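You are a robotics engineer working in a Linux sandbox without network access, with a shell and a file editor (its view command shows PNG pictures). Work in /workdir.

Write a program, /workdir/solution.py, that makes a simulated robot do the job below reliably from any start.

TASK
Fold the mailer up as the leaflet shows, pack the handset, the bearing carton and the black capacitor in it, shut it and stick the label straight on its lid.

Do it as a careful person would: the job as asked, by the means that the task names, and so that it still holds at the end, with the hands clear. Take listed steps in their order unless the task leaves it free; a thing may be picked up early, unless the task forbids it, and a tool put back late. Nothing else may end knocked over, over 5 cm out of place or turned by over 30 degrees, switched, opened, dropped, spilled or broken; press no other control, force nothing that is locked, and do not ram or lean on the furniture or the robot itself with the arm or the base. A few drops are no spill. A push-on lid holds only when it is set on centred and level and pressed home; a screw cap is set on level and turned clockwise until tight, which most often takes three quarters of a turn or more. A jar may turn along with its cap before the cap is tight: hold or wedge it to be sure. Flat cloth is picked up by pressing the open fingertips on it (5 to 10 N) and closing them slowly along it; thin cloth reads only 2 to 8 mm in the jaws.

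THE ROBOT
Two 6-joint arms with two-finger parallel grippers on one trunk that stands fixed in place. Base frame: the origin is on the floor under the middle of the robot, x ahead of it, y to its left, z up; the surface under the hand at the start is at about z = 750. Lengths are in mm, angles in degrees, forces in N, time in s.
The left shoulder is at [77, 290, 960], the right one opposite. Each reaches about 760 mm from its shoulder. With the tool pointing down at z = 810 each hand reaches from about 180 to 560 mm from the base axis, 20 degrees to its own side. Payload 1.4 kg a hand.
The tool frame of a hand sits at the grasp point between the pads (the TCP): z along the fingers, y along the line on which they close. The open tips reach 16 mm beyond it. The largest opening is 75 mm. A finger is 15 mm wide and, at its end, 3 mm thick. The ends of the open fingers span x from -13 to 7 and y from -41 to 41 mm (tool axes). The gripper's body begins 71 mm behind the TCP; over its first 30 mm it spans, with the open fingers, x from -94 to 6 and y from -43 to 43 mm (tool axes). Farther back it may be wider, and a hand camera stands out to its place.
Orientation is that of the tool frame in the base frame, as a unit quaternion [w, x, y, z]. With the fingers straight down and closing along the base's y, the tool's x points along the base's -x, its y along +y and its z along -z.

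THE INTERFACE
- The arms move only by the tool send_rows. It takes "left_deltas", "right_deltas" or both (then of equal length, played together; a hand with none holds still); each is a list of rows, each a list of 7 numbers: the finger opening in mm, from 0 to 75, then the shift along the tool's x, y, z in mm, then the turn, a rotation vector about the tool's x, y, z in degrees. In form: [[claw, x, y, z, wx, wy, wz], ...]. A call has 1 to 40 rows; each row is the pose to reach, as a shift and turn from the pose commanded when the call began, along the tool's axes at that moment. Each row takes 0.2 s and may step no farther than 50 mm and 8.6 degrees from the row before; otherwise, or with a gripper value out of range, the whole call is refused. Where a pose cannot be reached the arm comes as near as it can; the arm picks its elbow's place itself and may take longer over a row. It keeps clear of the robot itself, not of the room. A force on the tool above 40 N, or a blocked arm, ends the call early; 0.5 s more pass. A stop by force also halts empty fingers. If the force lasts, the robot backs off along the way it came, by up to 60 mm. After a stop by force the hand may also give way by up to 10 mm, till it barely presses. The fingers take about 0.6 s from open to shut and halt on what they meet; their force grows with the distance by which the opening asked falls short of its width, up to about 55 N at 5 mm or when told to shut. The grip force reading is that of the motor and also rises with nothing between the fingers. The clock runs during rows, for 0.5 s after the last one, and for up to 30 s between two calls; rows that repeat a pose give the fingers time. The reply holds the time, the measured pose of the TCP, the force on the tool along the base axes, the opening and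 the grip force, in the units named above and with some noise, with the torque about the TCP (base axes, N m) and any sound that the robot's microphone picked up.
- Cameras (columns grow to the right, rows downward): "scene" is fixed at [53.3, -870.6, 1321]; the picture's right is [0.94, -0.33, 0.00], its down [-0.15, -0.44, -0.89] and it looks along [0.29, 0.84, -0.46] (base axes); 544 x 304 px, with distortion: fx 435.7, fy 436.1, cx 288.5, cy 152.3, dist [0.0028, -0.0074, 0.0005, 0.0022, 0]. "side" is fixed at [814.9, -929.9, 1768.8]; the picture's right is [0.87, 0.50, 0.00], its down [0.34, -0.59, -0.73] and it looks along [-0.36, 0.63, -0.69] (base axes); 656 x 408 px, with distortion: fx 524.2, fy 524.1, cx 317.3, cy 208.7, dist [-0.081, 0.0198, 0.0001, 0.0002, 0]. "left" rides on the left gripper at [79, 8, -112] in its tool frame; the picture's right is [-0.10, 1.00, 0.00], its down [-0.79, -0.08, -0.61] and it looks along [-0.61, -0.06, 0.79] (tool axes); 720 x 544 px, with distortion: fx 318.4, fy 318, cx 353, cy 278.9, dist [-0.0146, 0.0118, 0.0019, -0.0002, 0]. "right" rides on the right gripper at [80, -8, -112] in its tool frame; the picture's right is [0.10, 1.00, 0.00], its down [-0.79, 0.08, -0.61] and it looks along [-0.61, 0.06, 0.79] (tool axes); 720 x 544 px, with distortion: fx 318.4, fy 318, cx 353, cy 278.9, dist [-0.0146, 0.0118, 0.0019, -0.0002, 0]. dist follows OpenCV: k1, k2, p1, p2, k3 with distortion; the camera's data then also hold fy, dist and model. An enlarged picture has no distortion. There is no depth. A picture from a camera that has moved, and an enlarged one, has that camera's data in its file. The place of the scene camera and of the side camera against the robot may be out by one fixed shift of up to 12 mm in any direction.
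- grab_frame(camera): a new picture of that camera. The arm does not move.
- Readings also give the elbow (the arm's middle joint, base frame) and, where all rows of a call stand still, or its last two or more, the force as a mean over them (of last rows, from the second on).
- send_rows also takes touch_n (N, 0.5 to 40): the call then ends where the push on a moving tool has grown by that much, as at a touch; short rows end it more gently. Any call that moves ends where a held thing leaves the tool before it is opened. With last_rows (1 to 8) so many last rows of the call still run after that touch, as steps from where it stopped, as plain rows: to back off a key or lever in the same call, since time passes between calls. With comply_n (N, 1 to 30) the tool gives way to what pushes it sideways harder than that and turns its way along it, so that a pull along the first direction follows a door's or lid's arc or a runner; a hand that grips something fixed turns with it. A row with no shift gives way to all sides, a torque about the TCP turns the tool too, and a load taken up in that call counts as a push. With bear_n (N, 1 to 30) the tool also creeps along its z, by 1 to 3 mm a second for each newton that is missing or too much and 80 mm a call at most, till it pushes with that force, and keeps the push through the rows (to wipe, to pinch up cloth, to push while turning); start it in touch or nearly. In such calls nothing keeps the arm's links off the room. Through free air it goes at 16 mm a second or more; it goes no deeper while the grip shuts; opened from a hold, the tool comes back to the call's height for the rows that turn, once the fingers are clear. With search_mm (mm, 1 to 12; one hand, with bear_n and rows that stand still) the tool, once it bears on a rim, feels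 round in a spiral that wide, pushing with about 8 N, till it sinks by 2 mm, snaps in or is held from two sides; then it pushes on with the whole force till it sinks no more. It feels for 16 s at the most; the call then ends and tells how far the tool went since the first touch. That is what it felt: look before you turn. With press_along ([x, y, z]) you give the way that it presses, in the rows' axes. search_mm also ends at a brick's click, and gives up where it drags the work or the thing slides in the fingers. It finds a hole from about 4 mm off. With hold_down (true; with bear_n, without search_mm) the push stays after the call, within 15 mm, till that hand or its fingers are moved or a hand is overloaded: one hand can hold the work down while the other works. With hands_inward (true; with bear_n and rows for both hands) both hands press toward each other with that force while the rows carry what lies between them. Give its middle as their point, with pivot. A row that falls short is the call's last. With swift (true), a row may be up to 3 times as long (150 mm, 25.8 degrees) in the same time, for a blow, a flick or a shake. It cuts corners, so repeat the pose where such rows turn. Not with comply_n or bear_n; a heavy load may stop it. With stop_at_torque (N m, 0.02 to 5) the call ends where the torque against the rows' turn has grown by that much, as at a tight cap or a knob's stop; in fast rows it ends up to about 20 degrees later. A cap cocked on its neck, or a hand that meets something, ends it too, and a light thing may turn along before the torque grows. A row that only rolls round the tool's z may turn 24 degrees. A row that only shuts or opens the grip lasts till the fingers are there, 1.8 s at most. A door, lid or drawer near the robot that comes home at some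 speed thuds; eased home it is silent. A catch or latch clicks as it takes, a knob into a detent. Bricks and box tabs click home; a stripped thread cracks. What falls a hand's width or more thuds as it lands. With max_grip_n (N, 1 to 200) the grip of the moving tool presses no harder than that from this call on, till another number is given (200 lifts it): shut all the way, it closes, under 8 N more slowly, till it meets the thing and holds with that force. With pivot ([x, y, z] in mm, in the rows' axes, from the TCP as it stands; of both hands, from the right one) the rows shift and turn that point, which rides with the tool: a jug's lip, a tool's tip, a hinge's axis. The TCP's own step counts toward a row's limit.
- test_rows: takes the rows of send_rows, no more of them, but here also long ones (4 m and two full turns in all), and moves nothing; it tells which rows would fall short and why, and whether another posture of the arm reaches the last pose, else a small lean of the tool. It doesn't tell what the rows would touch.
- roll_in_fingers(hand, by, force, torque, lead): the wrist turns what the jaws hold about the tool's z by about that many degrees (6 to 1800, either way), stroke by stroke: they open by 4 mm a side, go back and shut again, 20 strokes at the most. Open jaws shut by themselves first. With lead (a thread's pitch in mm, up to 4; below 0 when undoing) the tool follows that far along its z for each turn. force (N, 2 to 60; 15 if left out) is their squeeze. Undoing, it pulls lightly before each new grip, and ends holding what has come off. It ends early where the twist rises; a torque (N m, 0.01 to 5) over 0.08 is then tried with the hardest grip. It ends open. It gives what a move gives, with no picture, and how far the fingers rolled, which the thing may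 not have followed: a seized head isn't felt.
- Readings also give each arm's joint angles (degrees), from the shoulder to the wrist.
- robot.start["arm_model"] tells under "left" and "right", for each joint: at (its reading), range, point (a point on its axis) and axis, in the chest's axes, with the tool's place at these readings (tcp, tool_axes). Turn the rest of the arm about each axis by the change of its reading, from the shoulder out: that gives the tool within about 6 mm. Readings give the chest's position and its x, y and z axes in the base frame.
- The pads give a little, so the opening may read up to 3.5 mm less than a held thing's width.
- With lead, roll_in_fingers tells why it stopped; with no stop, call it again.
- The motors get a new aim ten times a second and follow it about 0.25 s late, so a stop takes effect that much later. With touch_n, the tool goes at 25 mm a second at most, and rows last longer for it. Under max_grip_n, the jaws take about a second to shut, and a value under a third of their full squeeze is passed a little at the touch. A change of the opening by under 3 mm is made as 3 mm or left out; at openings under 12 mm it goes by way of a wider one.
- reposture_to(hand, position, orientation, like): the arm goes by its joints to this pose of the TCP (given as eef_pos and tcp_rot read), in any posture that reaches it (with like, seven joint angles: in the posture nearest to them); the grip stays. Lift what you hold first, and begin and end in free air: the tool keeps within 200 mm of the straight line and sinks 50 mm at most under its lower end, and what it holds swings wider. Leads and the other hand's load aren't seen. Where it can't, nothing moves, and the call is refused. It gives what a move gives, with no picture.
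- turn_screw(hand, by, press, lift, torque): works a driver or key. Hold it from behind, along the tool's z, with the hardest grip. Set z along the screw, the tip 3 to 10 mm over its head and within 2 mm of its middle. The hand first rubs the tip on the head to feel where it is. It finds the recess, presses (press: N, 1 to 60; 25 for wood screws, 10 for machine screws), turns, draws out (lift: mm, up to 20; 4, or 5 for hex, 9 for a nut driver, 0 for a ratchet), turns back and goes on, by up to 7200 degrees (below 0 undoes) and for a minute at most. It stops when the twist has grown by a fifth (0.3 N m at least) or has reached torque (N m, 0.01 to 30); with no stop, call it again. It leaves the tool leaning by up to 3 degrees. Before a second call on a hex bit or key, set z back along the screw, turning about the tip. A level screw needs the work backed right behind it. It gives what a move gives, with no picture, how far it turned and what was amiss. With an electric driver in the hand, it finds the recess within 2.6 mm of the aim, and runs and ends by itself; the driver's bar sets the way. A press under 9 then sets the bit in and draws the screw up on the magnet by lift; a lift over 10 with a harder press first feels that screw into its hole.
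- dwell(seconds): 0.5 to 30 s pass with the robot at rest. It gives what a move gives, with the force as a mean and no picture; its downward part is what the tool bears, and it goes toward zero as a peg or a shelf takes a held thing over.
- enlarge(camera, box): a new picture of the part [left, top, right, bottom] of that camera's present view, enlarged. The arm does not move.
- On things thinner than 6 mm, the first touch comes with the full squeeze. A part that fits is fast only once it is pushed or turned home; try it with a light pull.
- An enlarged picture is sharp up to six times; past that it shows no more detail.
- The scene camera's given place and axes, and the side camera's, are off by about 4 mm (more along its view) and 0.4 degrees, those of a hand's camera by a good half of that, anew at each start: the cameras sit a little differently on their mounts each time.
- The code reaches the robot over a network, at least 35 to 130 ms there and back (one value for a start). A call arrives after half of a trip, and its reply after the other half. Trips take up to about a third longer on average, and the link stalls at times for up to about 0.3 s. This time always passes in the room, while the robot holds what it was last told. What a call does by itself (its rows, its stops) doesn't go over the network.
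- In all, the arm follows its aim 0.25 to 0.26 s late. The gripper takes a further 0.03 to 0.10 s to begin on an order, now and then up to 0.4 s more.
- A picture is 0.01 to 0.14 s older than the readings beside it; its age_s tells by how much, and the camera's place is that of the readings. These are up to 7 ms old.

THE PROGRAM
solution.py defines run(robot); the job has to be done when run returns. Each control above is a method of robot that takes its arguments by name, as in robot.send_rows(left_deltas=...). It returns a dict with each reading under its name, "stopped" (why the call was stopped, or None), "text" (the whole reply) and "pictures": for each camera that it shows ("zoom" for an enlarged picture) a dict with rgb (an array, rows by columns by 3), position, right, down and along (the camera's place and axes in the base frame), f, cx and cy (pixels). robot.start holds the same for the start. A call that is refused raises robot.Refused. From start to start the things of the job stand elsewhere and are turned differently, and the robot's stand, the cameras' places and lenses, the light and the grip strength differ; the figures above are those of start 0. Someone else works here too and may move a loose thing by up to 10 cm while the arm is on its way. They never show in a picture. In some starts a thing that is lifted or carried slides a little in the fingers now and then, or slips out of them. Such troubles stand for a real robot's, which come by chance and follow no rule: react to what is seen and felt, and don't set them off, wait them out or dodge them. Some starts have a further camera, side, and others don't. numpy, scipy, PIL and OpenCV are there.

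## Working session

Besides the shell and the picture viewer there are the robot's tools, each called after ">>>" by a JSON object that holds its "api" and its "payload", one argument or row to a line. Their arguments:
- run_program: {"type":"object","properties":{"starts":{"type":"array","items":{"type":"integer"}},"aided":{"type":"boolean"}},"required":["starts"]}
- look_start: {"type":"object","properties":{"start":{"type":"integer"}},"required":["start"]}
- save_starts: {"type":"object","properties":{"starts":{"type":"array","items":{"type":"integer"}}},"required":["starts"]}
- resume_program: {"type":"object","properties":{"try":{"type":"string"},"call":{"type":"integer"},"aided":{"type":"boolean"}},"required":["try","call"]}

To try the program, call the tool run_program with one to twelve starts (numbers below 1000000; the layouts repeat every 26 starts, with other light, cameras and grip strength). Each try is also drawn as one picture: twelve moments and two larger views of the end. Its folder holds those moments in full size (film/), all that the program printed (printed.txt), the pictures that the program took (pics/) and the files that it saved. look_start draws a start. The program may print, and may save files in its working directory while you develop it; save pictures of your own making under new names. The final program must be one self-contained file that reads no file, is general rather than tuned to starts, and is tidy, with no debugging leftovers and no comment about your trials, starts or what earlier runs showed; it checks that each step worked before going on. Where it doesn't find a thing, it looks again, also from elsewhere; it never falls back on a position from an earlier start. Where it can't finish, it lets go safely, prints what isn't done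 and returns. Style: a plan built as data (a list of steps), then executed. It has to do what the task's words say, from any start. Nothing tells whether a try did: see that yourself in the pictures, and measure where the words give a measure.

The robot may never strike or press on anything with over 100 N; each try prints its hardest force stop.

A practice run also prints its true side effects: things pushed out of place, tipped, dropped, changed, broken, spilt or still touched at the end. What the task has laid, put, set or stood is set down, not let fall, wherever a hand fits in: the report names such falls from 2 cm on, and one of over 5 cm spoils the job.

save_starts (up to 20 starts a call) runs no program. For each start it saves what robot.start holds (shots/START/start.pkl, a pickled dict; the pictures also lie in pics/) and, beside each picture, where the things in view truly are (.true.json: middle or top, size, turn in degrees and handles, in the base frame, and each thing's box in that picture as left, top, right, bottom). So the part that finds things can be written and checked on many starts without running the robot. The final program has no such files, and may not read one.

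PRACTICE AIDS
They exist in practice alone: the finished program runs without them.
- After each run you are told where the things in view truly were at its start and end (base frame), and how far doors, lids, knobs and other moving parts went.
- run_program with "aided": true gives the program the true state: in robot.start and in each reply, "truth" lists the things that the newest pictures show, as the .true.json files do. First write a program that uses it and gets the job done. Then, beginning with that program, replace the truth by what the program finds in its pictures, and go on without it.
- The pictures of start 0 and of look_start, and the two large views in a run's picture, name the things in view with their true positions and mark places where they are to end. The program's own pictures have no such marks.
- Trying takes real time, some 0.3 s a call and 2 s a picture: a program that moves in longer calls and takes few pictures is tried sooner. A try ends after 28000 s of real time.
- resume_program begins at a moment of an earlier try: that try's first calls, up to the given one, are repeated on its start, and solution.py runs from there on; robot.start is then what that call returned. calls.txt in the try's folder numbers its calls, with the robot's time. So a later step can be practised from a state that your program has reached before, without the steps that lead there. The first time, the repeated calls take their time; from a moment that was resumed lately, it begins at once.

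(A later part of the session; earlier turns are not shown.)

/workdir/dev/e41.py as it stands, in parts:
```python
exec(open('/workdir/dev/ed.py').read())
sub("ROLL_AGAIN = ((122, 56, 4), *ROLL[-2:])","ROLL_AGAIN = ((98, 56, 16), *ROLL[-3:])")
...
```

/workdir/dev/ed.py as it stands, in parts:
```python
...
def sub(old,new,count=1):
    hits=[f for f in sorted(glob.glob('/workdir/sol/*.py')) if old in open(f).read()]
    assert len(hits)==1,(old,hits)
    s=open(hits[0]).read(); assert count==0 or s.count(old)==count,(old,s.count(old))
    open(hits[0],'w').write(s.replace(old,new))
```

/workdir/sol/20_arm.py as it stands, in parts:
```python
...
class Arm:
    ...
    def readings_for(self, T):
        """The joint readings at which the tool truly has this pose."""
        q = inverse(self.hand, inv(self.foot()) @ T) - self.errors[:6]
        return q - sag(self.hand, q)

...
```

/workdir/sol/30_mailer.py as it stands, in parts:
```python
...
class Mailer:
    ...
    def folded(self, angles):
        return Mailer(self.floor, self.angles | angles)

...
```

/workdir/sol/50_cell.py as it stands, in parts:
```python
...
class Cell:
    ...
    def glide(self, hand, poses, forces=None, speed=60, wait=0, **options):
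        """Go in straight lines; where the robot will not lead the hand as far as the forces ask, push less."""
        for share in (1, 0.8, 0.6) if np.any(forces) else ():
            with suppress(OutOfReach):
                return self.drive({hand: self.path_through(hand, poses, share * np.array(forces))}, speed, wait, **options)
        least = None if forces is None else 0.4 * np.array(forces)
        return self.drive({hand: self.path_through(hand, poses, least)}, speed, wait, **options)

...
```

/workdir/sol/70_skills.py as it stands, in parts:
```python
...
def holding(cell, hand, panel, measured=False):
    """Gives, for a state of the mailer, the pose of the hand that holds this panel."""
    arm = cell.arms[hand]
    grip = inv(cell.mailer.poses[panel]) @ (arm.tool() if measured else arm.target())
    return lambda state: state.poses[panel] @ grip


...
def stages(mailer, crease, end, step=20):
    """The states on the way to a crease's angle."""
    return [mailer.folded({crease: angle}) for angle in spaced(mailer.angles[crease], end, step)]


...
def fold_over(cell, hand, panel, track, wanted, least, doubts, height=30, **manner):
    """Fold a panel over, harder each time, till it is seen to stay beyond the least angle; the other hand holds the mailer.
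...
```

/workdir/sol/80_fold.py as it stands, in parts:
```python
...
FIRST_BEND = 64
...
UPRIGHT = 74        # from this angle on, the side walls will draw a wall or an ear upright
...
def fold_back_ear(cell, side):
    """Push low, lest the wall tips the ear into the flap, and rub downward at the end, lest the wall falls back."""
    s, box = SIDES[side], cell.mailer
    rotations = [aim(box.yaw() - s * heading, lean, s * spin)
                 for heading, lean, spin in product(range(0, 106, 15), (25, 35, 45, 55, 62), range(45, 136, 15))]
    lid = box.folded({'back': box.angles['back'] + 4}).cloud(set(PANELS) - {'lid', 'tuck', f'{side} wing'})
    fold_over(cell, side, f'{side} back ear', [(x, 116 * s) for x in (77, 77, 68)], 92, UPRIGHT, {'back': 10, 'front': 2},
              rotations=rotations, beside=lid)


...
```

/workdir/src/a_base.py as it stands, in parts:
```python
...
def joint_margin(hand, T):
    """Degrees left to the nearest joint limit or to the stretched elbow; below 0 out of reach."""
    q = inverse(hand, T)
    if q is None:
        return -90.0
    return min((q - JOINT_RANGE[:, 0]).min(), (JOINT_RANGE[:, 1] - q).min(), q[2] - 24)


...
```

```bash
cd /workdir && cat sol/40_vision.py; cat dev/e52.py; cat dev/lib.py; cat mk.py
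```

```text
# ---------------------------------------------------------------------------- pictures

BOARD_TINT = np.array([-0.29, 0.07])    # log(red / green), log(green / blue)
MAP_X, MAP_Y = (60, 900), (-620, 620)


def camera_pose(picture):
    axes = np.array([picture['right'], picture['down'], picture['along']]).T
    return pose(picture['position'], Rotation.from_matrix(axes).as_matrix())


class View:
    """A picture, its camera, and which pixels show card, board, white, blue and black."""

    def __init__(self, picture, camera=None, doubt=(1.0, 0.2)):
        self.camera = camera_pose(picture) if camera is None else camera
        self.doubt = doubt
        self.focal = np.array([picture['f'], picture.get('fy', picture['f'])])
        self.centre = np.array([picture['cx'], picture['cy']])
        self.lens = picture.get('dist', np.zeros(5))
        self.rgb = cv2.GaussianBlur(picture['rgb'].astype(np.float32), (0, 0), 0.7)
        self.rgb *= max(1, 170 / np.percentile(self.rgb[::4, ::4, 1], 97).clip(20, None))
        self.size = np.array(self.rgb.shape[1::-1])
        self.clear = np.ones(self.rgb.shape[:2], np.uint8)
        logs = np.log(self.rgb + 4)
        tint = logs[..., :2] - logs[..., 1:]
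        bright = self.rgb[..., 1]
        green = (tint[..., 1] - tint[..., 0] > 0.24) & (tint[..., 0] < -0.07) & (bright > 40)
        level = 108.0
        if green.mean() > 0.02:
            tint -= np.median(tint[green], axis=0) - BOARD_TINT
            level = np.median(bright[green])
        a, b = tint[..., 0], tint[..., 1]
        self.card = (a + b > 0.22) & (a > 0) & (bright > 0.22 * level)
        self.board = (a < -0.15) & (abs(b - BOARD_TINT[1]) < 0.2) & (bright > 0.16 * level)
        self.white = (abs(a) < 0.13) & (abs(a + b) < 0.2) & (bright > 1.35 * level)
        self.blue = b < -0.2
        self.thing = ~self.board & ~self.card
        self.dark = (bright < np.where(self.thing, 1.3, 0.35) * level) & ~self.blue

    def project(self, points):
        """Pixels of points in the base frame; far off the picture for what is out of sight."""
        local = apply(inv(self.camera), points)
        x, y = (local[..., :2] / np.maximum(local[..., 2:], 5)).clip(-2, 2).T
        k1, k2, p1, p2 = self.lens[:4]
        r2 = x * x + y * y
        radial = 1 + k1 * r2 + k2 * r2 * r2
        bent = np.array([x * radial + 2 * p1 * x * y + p2 * (r2 + 2 * x * x),
                         y * radial + p1 * (r2 + 2 * y * y) + 2 * p2 * x * y]).T
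        return bent * self.focal + self.centre

    def sample(self, image, pixels):
        return map_coordinates(image, [pixels[..., 1], pixels[..., 0]], order=1, output=np.float32)

    def sees(self, points):
        return self.sample(self.clear, self.project(points)) > 0.99

    def hide(self, solids):
        """Leave out what these convex solids cover."""
        for solid in solids:
            if apply(inv(self.camera), solid)[:, 2].min() > 12:
                hull = cv2.convexHull(self.project(solid).round().astype(np.int32))
                cv2.fillConvexPoly(self.clear, hull, 0)
                cv2.polylines(self.clear, [hull], True, 0, 5)

    def within(self, outline):
        """The part of this view that lies inside a polygon."""
        part = copy(self)
        points = np.vstack([spaced(a, b, 20) for a, b in zip(outline, np.roll(outline, -1, 0))])
        part.clear = self.clear & cv2.fillPoly(np.zeros_like(self.clear), [self.project(points).round().astype(np.int32)], 1)
        return part

    def plan(self, image, z, step):
        """An image laid onto a level plane; rows run along x and columns along y."""
        xs, ys = np.arange(*MAP_X, step), np.arange(*MAP_Y, step)
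        grid = np.stack([*np.meshgrid(xs, ys, indexing='ij'), np.full((len(xs), len(ys)), z)], -1)
        pixels = self.project(grid.reshape(-1, 3)).reshape(len(xs), len(ys), 2).astype(np.float32)
        return cv2.remap(image.astype(np.float32) * self.clear, pixels, None, cv2.INTER_LINEAR)


def match_outlines(evidence, step, outlines, yaws, rim):
    """Where on a plan the outlines cover most evidence, with least on a rim around them: score, x, y and yaw."""
    half = int((max(np.linalg.norm(outline, axis=1).max() for outline in outlines) + rim) / step) + 2
    matches = []
    for yaw in yaws:
        shape = np.zeros((2 * half + 1, 2 * half + 1), np.uint8)
        for outline in outlines:
            cells = (outline @ rz(yaw).T)[:, 1::-1] / step + half
            cv2.fillPoly(shape, [cells.round().astype(np.int32)], 1)
        template = 2.0 * shape - cv2.dilate(shape, np.ones((2 * (rim // step) + 1,) * 2))
        scores = cv2.filter2D(evidence, -1, template.astype(np.float32), borderType=cv2.BORDER_CONSTANT) / shape.sum()
        i, j = np.unravel_index(scores.argmax(), scores.shape)
        matches.append((scores[i, j], MAP_X[0] + i * step, MAP_Y[0] + j * step, yaw))
    return max(matches)


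def find_blank(views, yaws, step=5):
    """The rough place of the flat blank, from matching its shape to what looks like card."""
    evidence = sum(v.plan(v.card * 1.0 - v.board, BOARD_Z, step) for v in views).clip(-1, 1)
    score, *place = match_outlines(evidence, step, OUTLINES.values(), yaws, 20)
    return lying(*place) if score > 0.2 else None


def expected_edges(view, mailer):
    """The mailer's edges that a view should show: points, pixels, outward normals, panel, card behind."""
    eye = view.camera[:3, 3]
    points, beyond, panels = [], [], []
    for k, (name, T) in enumerate(mailer.poses.items()):
        local, outward = panel_edges(name)
        facing = unit(apply(inv(T), eye) - local.mean(0))[2]
        if abs(facing) > 0.1:
            local = local + UP * np.sign(facing) * CARD / 2
            points.append(apply(T, local))
            beyond.append(apply(T, local + 3.5 * outward))
            panels.append(np.full(len(local), k))
    points, beyond, panels = np.vstack(points), np.vstack(beyond), np.concatenate(panels)
    keep = view.sees(points)
    points, beyond, panels = points[keep], beyond[keep], panels[keep]
    index = np.arange(len(points))
    faces = np.array([T[:3, 2] for T in mailer.poses.values()])
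    shares = mailer.hits(eye, points)
    shares[panels, index] = np.inf
    behind = mailer.hits(eye, beyond)
    backed = np.isfinite(behind.min(0))
    alike = abs((faces[behind.argmin(0)] * faces[panels]).sum(1)) > 0.9
    keep = (shares.min(0) > 0.992) & ~(backed & alike)
    pixels = view.project(points)
    along = view.project(points + np.cross(beyond - points, faces[panels]) / 3.5) - pixels
    normals = along[:, ::-1] * (1, -1) / (np.linalg.norm(along, axis=1)[:, None] + 1e-9)
    normals *= np.sign(((view.project(beyond) - pixels) * normals).sum(1))[:, None]
    return [part[keep] for part in (points, pixels, normals, panels, backed)]


def edge_strengths(view, pixels, normals, backed, offsets):
    """How much each spot along each normal looks like the edge of a panel."""
    spots = pixels[:, None] + offsets[None, :, None] * normals[:, None]
    ahead = normals[:, None] * 0.75
    jump = [view.sample(view.rgb[..., c], spots + ahead) - view.sample(view.rgb[..., c], spots - ahead) for c in range(3)]
    inner = view.sample(view.card, spots - 4 * ahead) > 0.5
    outer = view.sample(view.card, spots + 4 * ahead) > 0.5
    clear = view.sample(view.clear, spots + 4 * ahead) > 0.99
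    return np.linalg.norm(jump, axis=0) * (inner & clear & (outer == backed[:, None]))


def fit_mailer(views, mailer, floor_doubt, angle_doubt, radii=(12, 8, 5, 3, 3)):
    """Fit the mailer and the cameras to the edges in the views.

    floor_doubt is (shift x, y, z, turn x, y, z); angle_doubt names the creases that may have moved.
    Returns the mailer and the share of its edges that were found.
    """
    names = list(angle_doubt)
    doubt = np.r_[floor_doubt, [angle_doubt[n] for n in names], np.repeat([v.doubt for v in views], 3, axis=1).ravel()]
    moves = np.array([[n in lineage(panel) for n in names] for panel in PANELS], float)
    total = np.zeros(len(doubt))
    for radius in radii:
        rows, misses, weights = [], [], []
        for k, view in enumerate(views):
            points, pixels, normals, panels, backed = expected_edges(view, mailer)
            offsets = np.arange(-radius, radius + 0.1, 0.5)
            strength = edge_strengths(view, pixels, normals, backed, offsets)
            peak = (np.minimum(strength, 40 + 0.2 * strength) * (1 - 0.4 * (offsets / radius) ** 2)).argmax(1)
            peak = peak.clip(1, len(offsets) - 2)
            before, top, after = (strength[np.arange(len(peak)), peak + d] for d in (-1, 0, 1))
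            misses.append(offsets[peak] + (0.25 * (before - after) / np.minimum(before - 2 * top + after, -1e-3)).clip(-0.5, 0.5))
            weights.append((top > 9) * np.where(backed, 0.5, 1.0))
            pull = np.array([((view.project(points + d) - pixels) * normals).sum(1) for d in np.eye(3)]).T
            twist = lambda centre: np.radians(np.cross(points - centre, pull))
            row = np.zeros((len(points), len(doubt)))
            row[:, :6] = np.c_[pull, twist(mailer.floor[:3, 3])]
            for i, name in enumerate(names):
                centre, axis = mailer.hinge(name)
                row[:, 6 + i] = twist(centre) @ axis * moves[panels, i]
            first = 6 + len(names) + 6 * k
            row[:, first:first + 6] = -np.c_[pull, twist(view.camera[:3, 3])]
            rows.append(row)
        rows, misses, weights = np.vstack(rows), np.concatenate(misses), np.concatenate(weights)
        step = np.zeros(len(doubt))
        for scale in np.geomspace(radius, radius / 5, 6):
            weighted = rows.T * weights / (1 + ((rows @ step - misses) / scale) ** 2) / max(1, radius / 4) ** 2
            certainty = weighted @ rows + np.diag(doubt ** -2.0)
            step = np.linalg.solve(certainty, weighted @ misses - total / doubt ** 2)
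        total += step
        mailer = mailer.moved(pose(step[:3]) @ about(mailer.floor[:3, 3], turn(step[3:6])))
        mailer = mailer.folded({n: mailer.angles[n] + d for n, d in zip(names, step[6:])})
        for view, d in zip(views, step[6 + len(names):].reshape(-1, 6)):
            view.camera = pose(d[:3]) @ about(view.camera[:3, 3], turn(d[3:])) @ view.camera
    found = (weights > 0) & (abs(rows @ step - misses) < 1.5)
    return mailer, found.sum() / max(len(found), 100)


def silhouette_score(view, mailer, step=4):
    """Pixels of card less pixels of other things that the mailer would cover."""
    cover = np.zeros(view.clear[::step, ::step].shape, np.uint8)
    pixels = view.project(np.vstack([apply(T, OUTLINES[name]) for name, T in mailer.poses.items()]))
    ends = np.cumsum([len(outline) for outline in OUTLINES.values()])
    for polygon in np.split((pixels * 8 / step).astype(np.int32), ends[:-1]):
        cv2.fillPoly(cover, [polygon], 1, shift=3)
    card, clear = view.card[::step, ::step], view.clear[::step, ::step]
    return np.sum((2.0 * card - 1)[(cover & clear) > 0])


def track_mailer(views, mailer, floor_doubt, angle_doubt):
    """Fit the mailer roughly by its silhouette and then finely by its edges."""
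    names = list(angle_doubt)
    doubt = np.r_[floor_doubt, [angle_doubt[n] for n in names]]
    loose = np.flatnonzero(doubt > 1)
    pixel_areas = [(np.linalg.norm(view.camera[:3, 3] - mailer.floor[:3, 3]) / view.focal[0]) ** 2 for view in views]

    def changed(values):
        step = np.zeros(len(doubt))
        step[loose] = values
        moved = mailer.moved(pose(step[:3]) @ about(mailer.floor[:3, 3], turn(step[3:6])))
        return moved.folded({n: mailer.angles[n] + d for n, d in zip(names, step[6:])})

    def score(values):
        guess = changed(values)
        return np.dot(pixel_areas, [silhouette_score(view, guess) for view in views]) - 5 * np.sum((values / doubt[loose]) ** 2)

    start = np.zeros(len(loose))
    for k in np.flatnonzero((loose >= 6) & (doubt[loose] >= 10)):
        start = max((start + share * doubt[loose[k]] * np.eye(len(loose))[k] for share in np.arange(-5, 2.1, 0.5)), key=score)
    rough = changed(climb(score, start, doubt[loose], 3)[0])
    return fit_mailer(views, rough, floor_doubt, angle_doubt)


def fingertip_shift(views, arm):
    """How far the camera sits from its nominal mount, by where it shows the open fingertips."""
    view = views[0]
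    brightest = np.max([v.rgb[..., 1] for v in views], axis=0)
    tips = np.array([(5, -arm.width / 2 - 1.9, 16), (5, arm.width / 2 + 1.9, 16)])
    expect = lambda shift: view.project(apply(view.camera @ inv(pose(shift) @ arm.mount), tips))
    seen = []
    for u, v in expect(np.zeros(3)).round().astype(int):
        window = brightest[v - 25:v + 25, u - 25:u + 25]
        ground = np.median(window[:8])
        dark = ((ground - window) / (ground - 40)).clip(0, 1)
        dark[dark < 0.25] = 0
        widths = dark.sum(1)
        row = np.argmax(widths > 2.5)
        if ground < 130 or row == 0:
            return None
        below = dark[row + 1:row + 4].sum(0)
        seen.append((u - 25 + below @ np.arange(50) / below.sum(),
                     v - 25 + row - (widths[row] - 2.5) / (widths[row] - widths[row - 1])))
    fit = least_squares(lambda shift: (expect(shift) - seen).ravel(), np.zeros(3))
    return fit.x if abs(fit.fun).max() < 1.2 and abs(fit.x).max() < 9 else None


ARM_DOUBT = np.array([1, 1, 1, 3, 3, 3, 10, 10, 10, 0.7, 0.7, 2.5, 2.5, 2.5, 0.25, 0.25, 0.25])


def calibrate(arms, sightings, shifts, blank):
    """Fit the arms' errors and the blank's place to where the hand cameras saw themselves."""
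    sightings = [(arms[hand], q, sag(hand, q), seen) for hand, q, seen in sightings]

    def misfit(x):
        floor = lying(*x[:3])
        out = [x[3:] / np.tile(ARM_DOUBT, 2)]
        for arm, errors in zip(arms.values(), x[3:].reshape(2, -1)):
            arm.errors = errors
            if shifts.get(arm.hand) is not None:
                out.append((errors[11:14] - shifts[arm.hand]) / 0.4)
        for arm, q, bend, seen in sightings:
            e = arm.errors
            camera = arm.foot() @ forward(arm.hand, q + e[:6] + bend) @ pose(e[11:14]) @ arm.mount
            off = inv(camera @ pose(rotation=turn(e[14:]))) @ floor @ seen
            out += [off[:3, 3] / 0.8, np.degrees((off - off.T)[[2, 0, 1], [1, 2, 0]]) / 2 / 0.15]
        return np.concatenate(out)

    start = np.r_[blank[:2, 3], yaw_of(blank), arms['left'].errors, arms['right'].errors]
    x = least_squares(misfit, start, loss='soft_l1', f_scale=2, max_nfev=25).x
    return lying(*x[:3]), np.median(abs(misfit(x)[34:]))


ITEMS = {'handset': ((86, 36, 17), 'white'), 'bearing carton': ((44, 44, 17), 'blue'),
         'black capacitor': ((48, 30, 18), 'dark')}
LABEL, LABEL_Z = 100.0, BOARD_Z + 75
FEEDER = ((-27, 93), (-59, 59), (-75, -0.5))    # as seen from the label's middle
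BOARD_DEPTH = 440
GOOD_MATCH = 0.52
WALL_GAP = 150      # a wall may stand so far beyond the board's left end


def solid_of(size, T):
    """The corners of a block that stands on this pose."""
    return apply(T, corners((-size[0] / 2, size[0] / 2), (-size[1] / 2, size[1] / 2), (0, size[2])))


def match_solid(views, colours, solid):
    """How well the outline of a convex solid parts its colours from the rest, from 0 to 1."""
    scores = []
    for view in views:
        hull = cv2.convexHull(view.project(solid).astype(np.float32))[:, 0]
        sides = np.roll(hull, -1, 0) - hull
        lengths = np.linalg.norm(sides, axis=1) + 1e-6
        outward = sides[:, ::-1] * (1, -1) / lengths[:, None]
        spots = hull[:, None, None] + np.linspace(0.1, 0.9, 9)[:, None, None] * sides[:, None, None]
        scale = max(1, view.focal[0] / apply(inv(view.camera), solid)[:, 2].mean())
        across = scale * np.array([0.7, 1.5, 3, 5])[:, None] * outward[:, None, None]
        clear = view.sample(view.clear, spots + across) * view.sample(view.clear, spots - across)
        images = [getattr(view, colour) for colour in colours]
        contrast = sum(view.sample(image, spots - across) - view.sample(image, spots + across) for image in images).clip(-1, 1) * clear
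        scores.append([(contrast.mean((1, 2)) @ lengths) / lengths.sum(), (clear.mean((1, 2)) @ lengths) / lengths.sum()])
    contrast, seen = np.sum(scores, axis=0)
    return contrast / max(seen, 0.8)


def find_block(views, colour, size, z, allowed, step=3):
    """The pose of a block that stands at height z, and how well its outline matches; in glare a dark one may look white."""
    kind = 'thing' if size[2] else colour
    plans = lambda name: np.array([view.plan(getattr(view, name), z + 0.8 * size[2], step) for view in views])
    share = lambda name: plans(name).sum(0) / np.maximum(plans('clear').sum(0), 1)
    tone = plans(colour).max(0)
    grid = np.meshgrid(np.arange(*MAP_X, step), np.arange(*MAP_Y, step), indexing='ij')
    evidence = np.where(allowed(*grid), (tone + share(kind)) / 2, 0) - (share('board') + share('card')) / 3
    outline = corners((-size[0] / 2, size[0] / 2), (-size[1] / 2, size[1] / 2), (0,))[[0, 1, 3, 2]]
    found = [(0.0, None, 0.0)]
    for _ in range(4):
        score, x, y, yaw = match_outlines(evidence, step, [outline], range(-90, 90, 10), 12)
        covered = np.hypot(grid[0] - x, grid[1] - y) < size[1] / 2
        evidence[covered] = -1
        if score > 0 and allowed(x, y) and (colour == 'dark' or tone[covered].mean() > 0.15):
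            T, match = refind_block(views, size, pose((x, y, z), rz(yaw)), {kind, colour}, 6)
            found.append((match + tone[covered].mean() / 2, T, match))
    return max(found, key=lambda entry: entry[0])[1:]


def refind_block(views, size, T, colours, doubt=16):
    """The pose of a block that is about where it should be, and how well it matches."""
    place = lambda p: T @ pose((p[0], p[1], 0), rz(p[2]))
    score = lambda p: match_solid(views, colours, solid_of(size, place(p))) - (p[0] ** 2 + p[1] ** 2) / 4000
    shifts = spaced(-doubt, doubt, 8)
    starts = sorted(product(shifts, shifts, (-14, 0, 14)), key=score)[-4:]
    found, value = max((climb(score, start, (4, 4, 6), 5) for start in starts), key=lambda summit: summit[1])
    return place(found), value


def find_board_end(view):
    """The farthest y at which the board is seen."""
    return MAP_Y[0] + 3 * np.flatnonzero(view.plan(view.board, BOARD_Z, 3).sum(0) > 20).max(initial=0)


def find_board_edge(views, y):
    """The x of the board's near edge around y."""
    found = []
    for view in views:
        board, clear = view.plan(view.board, BOARD_Z, 1.5), view.plan(view.clear & ~view.card, BOARD_Z, 1.5)
        columns = slice(int((y - 300 - MAP_Y[0]) / 1.5), int((y + 300 - MAP_Y[0]) / 1.5))
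        board, clear = board[:, columns], clear[:, columns]
        rise = cv2.filter2D(board, -1, np.r_[-np.ones(6), 0, np.ones(6)][:, None]) / 6
        rise *= cv2.erode(clear, np.ones((13, 1))) > 0.99
        rise *= np.cumsum(board, axis=0) < 8
        found += [row for row, value in zip(rise.argmax(0), rise.max(0)) if value > 0.8]
    return MAP_X[0] + 1.5 * (np.median(found) + 0.5) if len(found) > 40 else None
exec(open('/workdir/dev/lib.py').read())
r='110_start395'
ims=[]
for n in (738,809):
    v,c=load_view(r,n)
    size,col=ITEMS['handset']
    T,m=refind_block([v],size,c.items['handset'],('thing',col)); print(T[:3,3],m)
    t={t['name']:t for t in c.robot.truth}['handset']; p=apply(c.to_world,t['centre'])
    Tt=pose((*p[:2],BOARD_Z),rz(t['yaw']+90))
    im=v.raw[:,:,::-1].copy()
    for TT,cl in ((T,(0,0,255)),(Tt,(0,255,0))):
        cv2.polylines(im,[cv2.convexHull(v.project(solid_of(size,TT)).astype(np.int32))],True,cl,1)
    ims+=[im[:330,150:520],(np.dstack([v.white,v.thing,v.clear])*255).astype(np.uint8)[:330,150:520]]
sheet(ims,4,400)
import glob,pickle,json,sys,time
for f in sorted(glob.glob('/workdir/sol/*.py')): exec(compile(open(f).read(),f,'exec'))
np.set_printoptions(precision=2,suppress=True,linewidth=200)
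def things(s):
    T={}
    for f in glob.glob(f'/workdir/shots/{s}/pics/*.true.json'):
        for t in json.load(open(f))['things']: T[t['name']]=t
    return T
def start(s): return pickle.load(open(f'/workdir/shots/{s}/start.pkl','rb'))
def rpose(r,h):
    w,x,y,z=r[h+'_tcp_rot']; return pose(r[h+'_eef_pos'],Rotation.from_quat([x,y,z,w]).as_matrix())
def overlay(v,m,path=None):
    im=(v.rgb[:,:,::-1]*(0.6+0.4*v.clear[...,None])).clip(0,255).astype(np.uint8).copy()
    pts,px,n,pan,bk=expected_edges(v,m)
    for u,b in zip(px,bk): cv2.circle(im,(int(round(u[0]*4)),int(round(u[1]*4))),4,(255,0,0) if b else (0,0,255),-1,8,2)
    if path: cv2.imwrite(path,im)
    return im
exec(open('/workdir/dev/harness.py').read().split('def run(robot)')[0].replace('Cell.view=spy_view',''))
np.set_printoptions(precision=1,suppress=True,linewidth=200)
def rundir(r): return sorted(glob.glob('/workdir/runs/%s*'%r),key=len)[0]
def load_cell(r,k):
    c=Cell.__new__(Cell); restore(c,pickle.load(open(rundir(r)+'/ck%02d.pkl'%k,'rb'))['state']); return c
def load_view(r,n):
    d=pickle.load(open(rundir(r)+'/v%04d.pkl'%n,'rb')); v=View(d['pic'],d['camera'],(1,.2) if d['name'] in HANDS else (1,.08))
    v.clear=np.unpackbits(d['clear'])[:v.clear.size].reshape(v.clear.shape); c=Cell.__new__(Cell); restore(c,d['state']); v.name=d['name']; v.raw=d['pic']['rgb']
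    class R: truth=d['truth']
    c.robot=R; return v,c
def view_numbers(r): return sorted(int(f[-8:-4]) for f in glob.glob(rundir(r)+'/v*.pkl'))
def sheet(ims,cols,W,path='/workdir/dev/m.png'):
    ims=[cv2.resize(i,(W,int(i.shape[0]*W/i.shape[1])),interpolation=cv2.INTER_AREA) for i in ims]; rows=[]
    for i in range(0,len(ims),cols):
        r=ims[i:i+cols]; H=max(a.shape[0] for a in r)
        rows.append(np.hstack([np.pad(a,((0,H-a.shape[0]),(0,0),(0,0))) for a in r]+[np.zeros((H,W,3),np.uint8)]*(cols-len(r))))
    cv2.imwrite(path,np.vstack(rows))
def label_im(im,t):
    im=np.ascontiguousarray(im); cv2.putText(im,t,(4,24),0,.8,(0,0,255),2); return im
"""mk.py [final] [stop=K] [from=RUNDIR:K] [extra.py ...] -> solution.py"""
import sys,glob,pickle,re
a=sys.argv[1:]; out='\n\n'.join(open(f).read() for f in sorted(glob.glob('/workdir/sol/*.py')))
if 'final' in a:
    out=''.join(l for l in out.splitlines(True) if not re.match(r"\s+(snap\(|tipinfo\(|report\(|print\('   )",l))
else:
    o=dict(x.split('=') for x in a if '=' in x); R=None
    if 'from' in o:
        r,k=o['from'].split(':'); R=(r,int(k)); f='/workdir/runs/%s/ck%02d.pkl'%R
        print('resume try',r,'call',pickle.load(open(f,'rb'))['n'])
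    out+=open('/workdir/dev/harness.py').read()+'\nRESUME=%r\nSTOP=%s\nTRIES=%s\n'%(R,o.get('stop'),o.get('tries',2))
    for x in a:
        if x.endswith('.py'): out+=open(x).read()
compile(out,'s','exec'); open('/workdir/solution.py','w').write(out)
```

```bash
cd /workdir && grep -n "def swing_wing" -B8 -A10 sol/80_fold.py; cat sol/82_pack.py; cat dev/ed.py; cat dev/e49.py
```

```text
297-
298-
299-def pin_under_lid(cell):
300-    states = stages(cell.mailer.folded({'back': 70}), 'back', PIN_LEAVES, 10)
301-    points = floor_points(cell, (5, -50), (0, -68), (-10, -60), (-20, -60))
302-    return pin_pose(cell, 'right', points, states, (35, 43, 51), (-0.5, -1, 1))
303-
304-
305:def swing_wing(cell):
306-    follow, states = holding(cell, 'left', 'left wing'), stages(cell.mailer, 'back', FIRST_BEND, 12)[1:]
307-    cell.glide('left', [follow(state) for state in states], [3.4 * state.poses['lid'][:3, 2] for state in states])
308-    cell.mailer = states[-1]
309-
310-
311-def bend_back_wall(cell):
312-    """Press the floor down and swing the wing up as far as this grip allows."""
313-    high, follow = cell.mailer, holding(cell, 'left', 'left wing')
314-    front = high.point('floor', -56, 0)
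315-    flat = Mailer(lying(*front[:2], high.yaw()) @ pose((56, 0, 0)), high.angles)
# ---------------------------------------------------------------------------- packing

# Where an item is set down in the box, and the y to which it is then slid: by the walls the open hand has no room.
PLACES = {'bearing carton': (-5, -14, -46), 'black capacitor': (-4, 17, 49), 'handset': (1, 5, 5)}
ITEM_GRIP = 11
OVER_WALL, OVER_ITEMS = 85, 32
UNDER_LID = (30, 36)      # the leans with which the hand clears the upright lid


def footprint(name, T):
    length, width, _ = ITEMS[name][0]
    return apply(T, block_cloud((-length / 2, length / 2), (-width / 2, width / 2), (0, 0), 8))


def plan_transfer(cell, name, start, place, lift, leans=range(-30, 41, 6)):
    """The left hand's poses above and at an item's start, and above and at its place."""
    (length, width, _), _ = ITEMS[name]
    turns = [pose(rotation=rz(angle)) for angle in range(0, 360, 90 if length == width else 180)]
    grips = list(product(leans, (0, -length / 8, length / 8)))
    options = [(start @ turn_ @ grip, place @ pose(rotation=rz(flip)) @ grip)
               for lean, shift in grips for grip in [standing((shift, 0, 4), aim(0, lean, 0))]
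               for turn_, flip in product(turns, (0, 180))]
    penalties = np.repeat([abs(lean) / 20 + abs(shift) / 4 for lean, shift in grips], len(options) // len(grips))
    return cell.choose('left', options, lambda option, k: raised(option[k // 2], lift * (1 - k % 2)),
                       [cell.obstacles('left', without=(name,))] * 4, [width + 30, width + 30, width, width + 4], penalties=penalties)


def find_again(cell, name):
    """Look for an item from where the hand is, and else from above its surroundings."""
    views = [cell.view('left')]
    if not (track_item(cell, name, views) or spot_item(cell, name, views)):
        spots = cell.items[name][:2, 3] + [(0, 0), (60, 80), (0, -100), (-60, 100), (100, 0)]
        if not any(track_item(cell, name, views[-1:]) or spot_item(cell, name, views) for views in views_from_above(cell, 'left', spots)):
            raise Trouble(f'the {name} is not to be seen')


def set_down(cell, T):
    cell.glide('left', [raised(T, 24)])
    cell.settle('left')
    cell.glide('left', [raised(T, -3)], speed=30, wait=0.2)
    if cell.miss('left')[2] < -12:
        raise Trouble('the item does not get down to its place')


def home_in(cell, name, place, lift):
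    """Bring the open hand close over an item, looking at it on the way; gives the poses of its transfer."""
    for _ in range(5):
        start = cell.items[name]
        poses = plan_transfer(cell, name, start, place, lift)
        follow = lambda T: cell.items[name] @ inv(start) @ T
        for height in (OVER_WALL, OVER_ITEMS):
            cell.travel('left', raised(follow(poses[1]), height), ITEMS[name][0][1] + 26)
            find_again(cell, name)
            if max(gap(start, cell.items[name])) > 12:
                break
        else:
            return *map(follow, poses[:2]), *poses[2:]
    raise Trouble(f'the {name} does not stay where it is seen')


def transfer(cell, name, place, lift):
    """Pick an item up and set it down in a place."""
    arm, size = cell.arms['left'], ITEMS[name][0]
    park(cell, 'right')
    poses = home_in(cell, name, place, lift)
    cell.travel('left', raised(poses[1], OVER_ITEMS))
    cell.glide('left', [raised(poses[1], 3)])
    cell.settle('left')
    cell.glide('left', [poses[1]])
    if abs(cell.grip('left', 0, ITEM_GRIP, 1.6) - size[1] + 1) > 4:
        raise Trouble(f'the {name} is not in the fingers')
    snap(cell, 'gripped', ('left',)); tipinfo(cell, 'left')
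    arm.carries(solid_of(size, cell.items[name]))
    try:
        cell.glide('left', [raised(poses[1], OVER_ITEMS)], ZERO, 100)
        (cell.approach if lift == OVER_WALL else cell.travel)('left', poses[2], speed=140, without=(name,))
        cell.settle('left', 2, 1)
        set_down(cell, poses[3])
        cell.items[name] = place
    except Trouble:
        if arm.width > size[1] - 6:
            cell.travel('left', raised(poses[1], OVER_ITEMS), speed=140, without=(name,))
            set_down(cell, poses[1])
        raise
    finally:
        arm.load = ()
    snap(cell, 'set down', ('left',)); tipinfo(cell, 'left')
    cell.grip('left', size[1] + 6)
    cell.glide('left', [raised(poses[3], OVER_WALL)], ZERO, 90)


def set_aside(cell, name, beside=NOTHING):
    """Take an item to a free place on the board, where it lies well for packing."""
    things = cKDTree(np.vstack([cell.obstacles('left', without=(name, 'other hand')), beside])[:, :2])
    places = [pose((x, y, BOARD_Z), rz(yaw)) for x, y, yaw in product(range(260, 561, 15), range(100, 501, 15), range(0, 180, 30))]

    def cost(T):
        points = footprint(name, T)[:, :2]
        room = min(things.query(points)[0].min(), 15 + min(points[:, 0].min() - cell.edge, cell.end - points[:, 1].max()), 38)
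        return abs(T[:2, 3] - (410, 300)).sum() / 20 + abs(yaw_of(T) - 90) / 10 - room if room > 20 else np.inf

    for place in sorted((T for T in places if cost(T) < np.inf), key=cost)[:60]:
        if possible(plan_transfer, cell, name, place, place, OVER_WALL, UNDER_LID[1:]) \
                and possible(plan_transfer, cell, name, cell.items[name], place, OVER_ITEMS):
            transfer(cell, name, place, OVER_ITEMS)
            cell.grip('left', ITEMS[name][0][1] + 26)
            return find_again(cell, name)
    raise Trouble(f'there is no free place for the {name}')


def work_area(cell):
    """Where the blank is to be tipped and folded, and where the open lid would hinder the hand from picking."""
    floor = cell.mailer.floor
    if not ready_to_tip(cell, floor):
        floor = lying(cell.edge + 97, floor[1, 3], -11)
    x, y, _ = packing_place(cell)
    floors = (floor, drawn_in(cell) @ pose((12, 6, 0)) @ floor, lying(*work_place(cell)))
    return np.vstack([Mailer(T).cloud() for T in floors] + [block_cloud((x - 30, x + 160), (y, y + 195), (BOARD_Z, BOARD_Z), 12)])


def in_the_way(cell):
    area = cKDTree(work_area(cell)[:, :2])
    return [name for name, T in cell.items.items() if area.query(footprint(name, T)[:, :2])[0].min() < 15]


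def clear_space(cell):
    for name in in_the_way(cell):
        set_aside(cell, name, work_area(cell))


def in_box_frame(cell, name):
    return apply(inv(cell.mailer.floor), footprint(name, cell.items[name]))[:, :2]


def packed(cell, name):
    """Whether an item was last seen on the box's floor, clear of where the lid's flaps go in."""
    return (abs(in_box_frame(cell, name)).max(0) < (60, 79)).all()


def still_to_slide(cell, name):
    _, first, last = PLACES[name]
    return np.sign(last - first) * (last - in_box_frame(cell, name)[:, 1].mean()) > 5


def look_into_box(cell, name):
    middle = cell.mailer.point('floor', 0, 0, CARD / 2)
    cell.travel('left', cell.vantage('left', middle, 260, heading=cell.mailer.yaw(), lean=10), 75)
    views = [cell.view('left')]
    floor = partial(covers, cell.mailer.floor, (112, 160), margin=0)
    if not (track_item(cell, name, views) or spot_item(cell, name, views, floor, middle[2])):
        find_again(cell, name)
        raise Trouble(f'the {name} is not in the box')
    print('   seen', apply(inv(cell.mailer.floor), cell.items[name][:3, 3]))


def put_in(cell, name):
    """Set an item down in the box; one that lies awkwardly is first turned on the board."""
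    if not packed(cell, name):
        place = cell.mailer.floor @ pose((*PLACES[name][:2], CARD / 2))
        if not possible(plan_transfer, cell, name, cell.items[name], place, OVER_WALL):
            set_aside(cell, name)
        transfer(cell, name, place, OVER_WALL)
        look_into_box(cell, name)


def slide_over(cell, name):
    """Push an item toward its side wall with the shut fingertips."""
    goal = PLACES[name][2]
    s = np.sign(goal)
    for _ in range(3):
        points = in_box_frame(cell, name)
        (x, y), side = points.mean(0), s * (s * points[:, 1]).min()
        if not still_to_slide(cell, name):
            return
        tips = [cell.mailer.point('floor', x + 3, at_y, 5) for at_y in (side - 13 * s, side + goal - y - 4 * s)]
        rotations = [aim(cell.mailer.yaw(), lean, 0) for lean in range(18, 43, 6)]
        above, beside, pushed = cell.choose('left', rotations, lambda R, k: raised(standing(tips[k // 2], R), OVER_WALL * (k == 0)),
                                            [cell.obstacles('left', without=(name,))] * 3)
        cell.travel('left', above, 0)
        cell.glide('left', [raised(beside, 22)])
        cell.settle('left', 2, 1)
        cell.glide('left', [beside, pushed], speed=40)
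        cell.settle('left', 2, 1)
        cell.glide('left', [beside, above], ZERO, 90)
        cell.items[name] = pose((goal - y) * cell.mailer.floor[:3, 1]) @ cell.items[name]
        look_into_box(cell, name)
import glob
def sub(old,new,count=1):
    hits=[f for f in sorted(glob.glob('/workdir/sol/*.py')) if old in open(f).read()]
    assert len(hits)==1,(old,hits)
    s=open(hits[0]).read(); assert count==0 or s.count(old)==count,(old,s.count(old))
    open(hits[0],'w').write(s.replace(old,new))
exec(open('/workdir/dev/lib.py').read())
import re,os
side=sys.argv[2] if len(sys.argv)>2 else 'left'
for d in sorted(glob.glob('runs/%s*'%sys.argv[1])):
    t=open(d+'/detail.txt').read()
    a=re.search(r'== (\d+) fold_back_ear %s \(call (\d+)\)'%side,t)
    if not a: continue
    r=d[5:]; c=load_cell(r,int(a[1])); A=c.arms[side]
    L=[(n,x) for n,x in pickle.load(open(d+'/log.pkl','rb')) if n>int(a[2])][:7]
    out=[]
    for n,x in L[1:]:
        A.joints=inverse(side,read_pose(x,side))
        class R: truth=x.get('truth')
        c.robot=R; fl,ang=true_state(c)
        p=apply(inv(c.mailer.floor),A.tip())
        out.append('(%.0f %.0f %.0f b%s e%s)'%(*p,round(ang.get('back',0)) or '?',round(ang.get(side+' back ear',0)) or '?'))
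        if len(out)==2: Rm=(inv(c.mailer.floor)@A.tool())[:3,:3]
    print(r[-3:],'%.0f'%c.mailer.angles['back'],' '.join(out),(Rm[:,2]*10).round().astype(int),(Rm[:,0]*10).round().astype(int))
```

```bash
cd /workdir && cat > dev/e53.py <<'E'
exec(open('/workdir/dev/ed.py').read())
sub("""    fold_over(cell, side, f'{side} back ear', [(x, 116 * s) for x in (77, 77, 68)], 92, UPRIGHT, {'back': 10, 'front': 2},
              rotations=rotations, beside=lid)
""","""    track = [(73, 126 * s), (74, 123 * s), (74, 116 * s), (68, 116 * s)]
    fold_over(cell, side, f'{side} back ear', track, 92, UPRIGHT, {'back': 10, 'front': 2}, rotations=rotations, beside=lid)
""")
sub("""    follow, states = holding(cell, 'left', 'left wing'), stages(cell.mailer, 'back', FIRST_BEND, 12)[1:]
    cell.glide(""","""    follow = holding(cell, 'left', 'left wing')
    reaches = lambda angle: joint_margin(cell.arms['left'].readings_for(follow(cell.mailer.folded({'back': angle})))) > 1
    states = stages(cell.mailer, 'back', next(filter(reaches, range(FIRST_BEND, 48, -2)), 48), 12)[1:]
    cell.glide(""")
E
python3 dev/e53.py && sync && grep -n "def spaced" -A5 sol/10_geometry.py && grep -n "PANELS = " -B3 -A32 sol/30_mailer.py | head -70; grep -n "==" runs/110_start399/detail.txt | head -30
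```

```text
118:def spaced(a, b, step):
119-    return np.linspace(a, b, int(np.ceil(np.linalg.norm(np.subtract(b, a)) / step)) + 1)
120-
121-
122-def block_cloud(xs, ys, zs, step):
123-    """Points on the faces of a block."""
36-            for name, (parent, point, axis, outline) in panels.items()}
37-
38-
39:PANELS = build_panels()
40-OUTLINES = {name: np.c_[panel[3], np.zeros(len(panel[3]))] for name, panel in PANELS.items()}
41-CREASES = [name for name in PANELS if name != 'floor']
42-
43-
44-def lineage(name):
45-    """The creases between the floor and a panel."""
46-    return [] if name == 'floor' else lineage(PANELS[name][0]) + [name]
47-
48-
49-@lru_cache(maxsize=None)
50-def panel_edges(name):
51-    """Points along a panel's outline and the outward direction at each."""
52-    outline = PANELS[name][3]
53-    points, outward = [], []
54-    for a, b in zip(outline, np.roll(outline, -1, 0)):
55-        count = int(np.linalg.norm(b - a) / 5)
56-        if count:
57-            normal = unit((a[1] - b[1], b[0] - a[0]))
58-            if inside(outline, ((a + b) / 2 + 0.3 * normal)[None])[0]:
59-                normal = -normal
60-            points += [(*(a + (b - a) * (k + 0.5) / count), 0) for k in range(count)]
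61-            outward += [(*normal, 0)] * count
62-    return np.array(points), np.array(outward)
63-
64-
65-@lru_cache(maxsize=None)
66-def panel_cloud(name):
67-    outline = PANELS[name][3]
68-    low, high = outline.min(0), outline.max(0)
69-    grid = corners(np.arange(low[0] + 6, high[0], 11), np.arange(low[1] + 6, high[1], 11), (0,)).reshape(-1, 3)
70-    return np.vstack([OUTLINES[name], panel_edges(name)[0], grid[inside(outline, grid)]])
71-
1:== 0 find_mailer  (call 0)
2:== 1 calibrate_arms  (call 0)
4:== 2 survey  (call 54)
6:== 3 clear_space  (call 70)
7:== 4 slide_to_edge  (call 70)
10:== 5 clear_space  (call 104)
11:== 6 tip_blank  (call 104)
14:== 7 take_wing  (call 126)
16:== 8 bend_front_wall  (call 136)
21:== 9 carry_blank  (call 155)
24:== 10 bend_back_wall  (call 164)
31:== 11 retake_wing  (call 176)
32:== 12 raise_back_wall  (call 176)
45:== 13 raise_front_wall  (call 210)
50:== 14 hold_box right (call 257)
52:== 15 shift_box right work_place (call 274)
55:== 16 square_back_wall left (call 288)
56:== 17 fold_back_ear left (call 288)
63:== 14 hold_box right (call 333)
65:== 15 shift_box right work_place (call 350)
66:== 16 square_back_wall left (call 350)
67:== 17 fold_back_ear left (call 350)
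72:== 18 fold_front_ear left (call 381)
77:== 19 hold_box right (call 412)
78:== 20 square_back_wall left (call 412)
82:== 21 roll_side left (call 429)
100:== 22 release_box right (call 498)
102:== 23 hold_box left (call 510)
104:== 24 shift_box left place_off_feeder (call 527)
107:== 25 square_back_wall right (call 541)
```

```bash
cd /workdir && sed -i 's/range(FIRST_BEND, 48, -2)), 48)/range(FIRST_BEND, 50, -2)), 50)/' sol/80_fold.py && sync && python3 mk.py tries=5 stop=18 from=110_start399:17; sed -n 1,200p dev/harness.py
```

```text
resume try 110_start399 call 288


# ======== dev harness
final_run=run
import pickle, time, traceback, glob, os
np.set_printoptions(precision=1, suppress=True, linewidth=220)
import builtins
def print(*a,**k):
    t=' '.join(map(str,a))
    if LOGGING: open('detail.txt','a').write(t+'\n')
    if not LOGGING or t.startswith(('Trying','Not done','The mailer','   label-lid')): builtins.print(t[:150] if LOGGING else t,**k)
LOGGING=False
class Spy:
    def __init__(s, robot, n=0):
        s._r=robot; s.start=robot.start; s.Refused=robot.Refused; s.n=n; s.truth=robot.start.get('truth'); s.clock=0; s.pic=None; s.log=[]
    def __getattr__(s, name):
        f=getattr(s._r,name)
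        def call(**k):
            r=f(**k); s.n+=1
            if r.get('truth') is not None: s.truth=r['truth']
            s.clock=r.get('clock',s.clock)
            for t in r.get('truth') or []:
                if t['name'] in ('mailer','label',*ITEMS):
                    p=np.array(t['centre']); o=s.__dict__.setdefault('last',{}).get(t['name'],p); s.last[t['name']]=p
                    if np.linalg.norm(p-o)>12: print('   MOVED',s.n,t['name'],o,'->',p,'yaw',t['yaw'],'tilt',t['tilt'])
            if r.get('pictures'): s.pic=list(r['pictures'].values())[0]
            for key in r:
                if 'sound' in key or 'heard' in key: print('   SOUND',s.n,key,r[key])
            if name=='test_rows' and 'every row' not in r['text']: print('   VERDICT',s.n,r['text'][:200].replace('\n',' '))
            if name=='send_rows':
                t=r['text'].split('clock')[0].strip()
                if t or r['stopped']: print('   TEXT',s.n,r['stopped'],t[:400])
                for l in r['text'].split('\n'):
                    if 'out of reach' in l or 'leant' in l: print('   REACH',s.n,l[:220])
                s.log.append((s.n,{a:b for a,b in r.items() if a not in('pictures',)}))
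            return r
        return call
def state_of(cell):
    d=dict(cell.__dict__); d.pop('robot'); d['arms']={h:dict(a.__dict__) for h,a in cell.arms.items()}
    d['mailer']=None if cell.mailer is None else (cell.mailer.floor,cell.mailer.angles); return d
def restore(cell,d):
    d=dict(d); arms={}; d.setdefault('clicks',0); d.setdefault('clicked',set()); d.setdefault('working','left'); d.setdefault('end',400. if d['label'] is None else d['label'][1,3]+760); d.setdefault('labelled',False); d.setdefault('label_grip',None)
    for h,a in d['arms'].items(): arms[h]=Arm(h); arms[h].__dict__.update(a)
    d['arms']=arms; d['mailer']=d['mailer'] and Mailer(*d['mailer']); cell.__dict__.update(d)
TNAME={'front wall':'front','back wall':'back','lid':'lid','tuck flap':'tuck'}
def true_state(cell):
    fl=None; ang={}
    for t in cell.robot.truth or []:
        n=t['name']
        if n=='mailer': fl=(np.array(t['centre']),t['yaw']+90,t['tilt'])
        elif n.startswith('mailer ') and 'now' in t:
            k=n[7:]; k=TNAME.get(k,k).replace(' outer wall',' outer').replace(' inner wall',' inner').replace(' wall top',' top').replace(' lid wing',' wing'); ang[k]=t['now']
    return fl,ang
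def short(n): return ''.join(w[0] for w in n.split()).upper() if ' ' in n else n
def report(cell,tag=''):
    m=cell.mailer; fl,ang=true_state(cell); s='   [%d t%.0f %s]'%(cell.robot.n,cell.robot.clock,tag)
    if m is not None:
        s+=' M %s yaw %.1f'%(m.floor[:3,3],m.yaw())
        if fl is not None:
            W=getattr(cell,'to_world',np.eye(4)); s+=' (true %s %.0f tilt %s)'%(apply(W,fl[0]),wrap(fl[1]+yaw_of(W)),fl[2])
        s+=' '+' '.join('%s %.0f/%s'%(short(n),m.angles.get(n,-999),'%.0f'%ang[n] if n in ang else '?') for n in list(CREASES)+[k for k in ang if k not in CREASES] if (abs(m.angles.get(n,9))>2.5 or abs(ang.get(n,0))>2.5) and not (m.angles['left inner']>45 and m.angles['right inner']>45 and not cell.items.get('handset',np.eye(4))[2,3]<762.5 and n.split()[-1] in ('ear','outer','top','inner')))
    print(s)
def tipinfo(cell,h,tag=''):
    a=cell.arms[h]; print('   [%d %s] %s tip(m) %s miss %s F %s w %.1f'%(cell.robot.n,tag,h[0],apply(inv(cell.mailer.floor),a.tip()),cell.miss(h),a.force,a.width))
_view=Cell.view
def spy_view(cell,camera,*a):
    v=_view(cell,camera,*a)
    if isinstance(cell.robot,Spy):
        st=state_of(cell); st.pop('fixed')
        pickle.dump(dict(pic=cell.robot.pic,camera=v.camera,clear=np.packbits(v.clear),name=camera,state=st,truth=cell.robot.truth),open('v%04d.pkl'%cell.robot.n,'wb'))
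    return v
Cell.view=spy_view
def snap(cell,tag='',cams=('scene','side')):
    if not cams: cell.robot.grab_frame(camera='scene')
    for c in cams:
        if c in HANDS or c in cell.fixed: cell.view(c)
    report(cell,tag)
def run(robot):
    global PLAN, recover, ATTEMPTS, LOGGING
    LOGGING=True
    k0=0; flat=[(i,st) for i,S in enumerate(PLAN) for st in S.steps]; ATTEMPTS=TRIES
    if RESUME:
        run_,k0=RESUME; ck=pickle.load(open(glob.glob('/workdir/runs/%s/ck%02d.pkl'%(run_,k0))[0],'rb'))
        cell=Cell.__new__(Cell); restore(cell,ck['state']); cell.robot=Spy(robot,ck['n'])
    else: cell=Cell(Spy(robot))
    class Stop(BaseException): pass
    skip=[k0]
    def wrapped(k,action):
        def go(cell,*args):
            if k<skip[0]: return
            skip[0]=0
            if not os.path.exists('ck%02d.pkl'%k): pickle.dump(dict(state=state_of(cell),n=cell.robot.n),open('ck%02d.pkl'%k,'wb'))
            if k==STOP: raise Stop
            t=time.time(); c=time.process_time(); n=cell.robot.n; print('== %d %s %s (call %d)'%(k,action.__name__,' '.join(getattr(a,'__name__',a) for a in args),cell.robot.n))
            try: action(cell,*args)
            except Exception as e:
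                print('FAILED',repr(e),[f.name+':'+str(f.lineno) for f in traceback.extract_tb(e.__traceback__)][1:])
                for h in HANDS: cell.mailer and tipinfo(cell,h)
                try: snap(cell,'fail',('scene','side','left','right'))
                except Exception as e2: print(repr(e2))
                raise
            finally: pickle.dump(cell.robot.log,open('log.pkl','wb'))
            if action is calibrate_arms:
                fl,_=true_state(cell)
                if fl is not None: cell.to_world=cell.mailer.floor@inv(lying(fl[0][0],fl[0][1],fl[1]))
            if cell.robot.n>n and action is not park: report(cell,'real %.0f cpu %.0f'%(time.time()-t,time.process_time()-c))
        return go
    PLAN=[S._replace(steps=[(wrapped(k,st[0]),*st[1:]) for k,(j,st) in enumerate(flat) if j==i]) for i,S in enumerate(PLAN) if i>=flat[k0][0]]
    _recover=recover
    def recover(cell,creases):
        try: _recover(cell,creases)
        except Exception as e:
            print('RECOVERY FAILED',repr(e),[f.name+':'+str(f.lineno) for f in traceback.extract_tb(e.__traceback__)][1:]); raise
        finally: report(cell,'recovered')
    globals()['Cell']=lambda r:cell
    try: final_run(cell.robot)
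    except Stop: pass
    snap(cell,'end',('side',))
    T={t['name']:t for t in cell.robot.truth or []}
    if 'label' in T and 'mailer lid' in T and hasattr(cell,'to_world'):
        t=T['label']; y=T['mailer']['yaw']+90 if 'mailer' in T else cell.mailer.yaw()-yaw_of(cell.to_world)
        print('   label-lid',rz(-y)@(np.subtract(t['centre'],T['mailer lid']['centre'])),'yaw %.0f'%wrap(t['yaw']+90-y,90),'tilt',t['tilt'])
_commands_for=Cell.commands_for
def spy_commands(cell,hand,path,speed):
    worst=min(path,key=lambda p:joint_margin(p[0]+p[1]))
    if joint_margin(worst[0]+worst[1])<-0.5 and isinstance(cell.robot,Spy):
        print('   CLIPPED',cell.robot.n,hand,'%.1f'%joint_margin(worst[0]+worst[1]),'q',worst[0],'lead',worst[1],[f.name for f in traceback.extract_stack()][-7:-3])
    return _commands_for(cell,hand,path,speed)
Cell.commands_for=spy_commands
```

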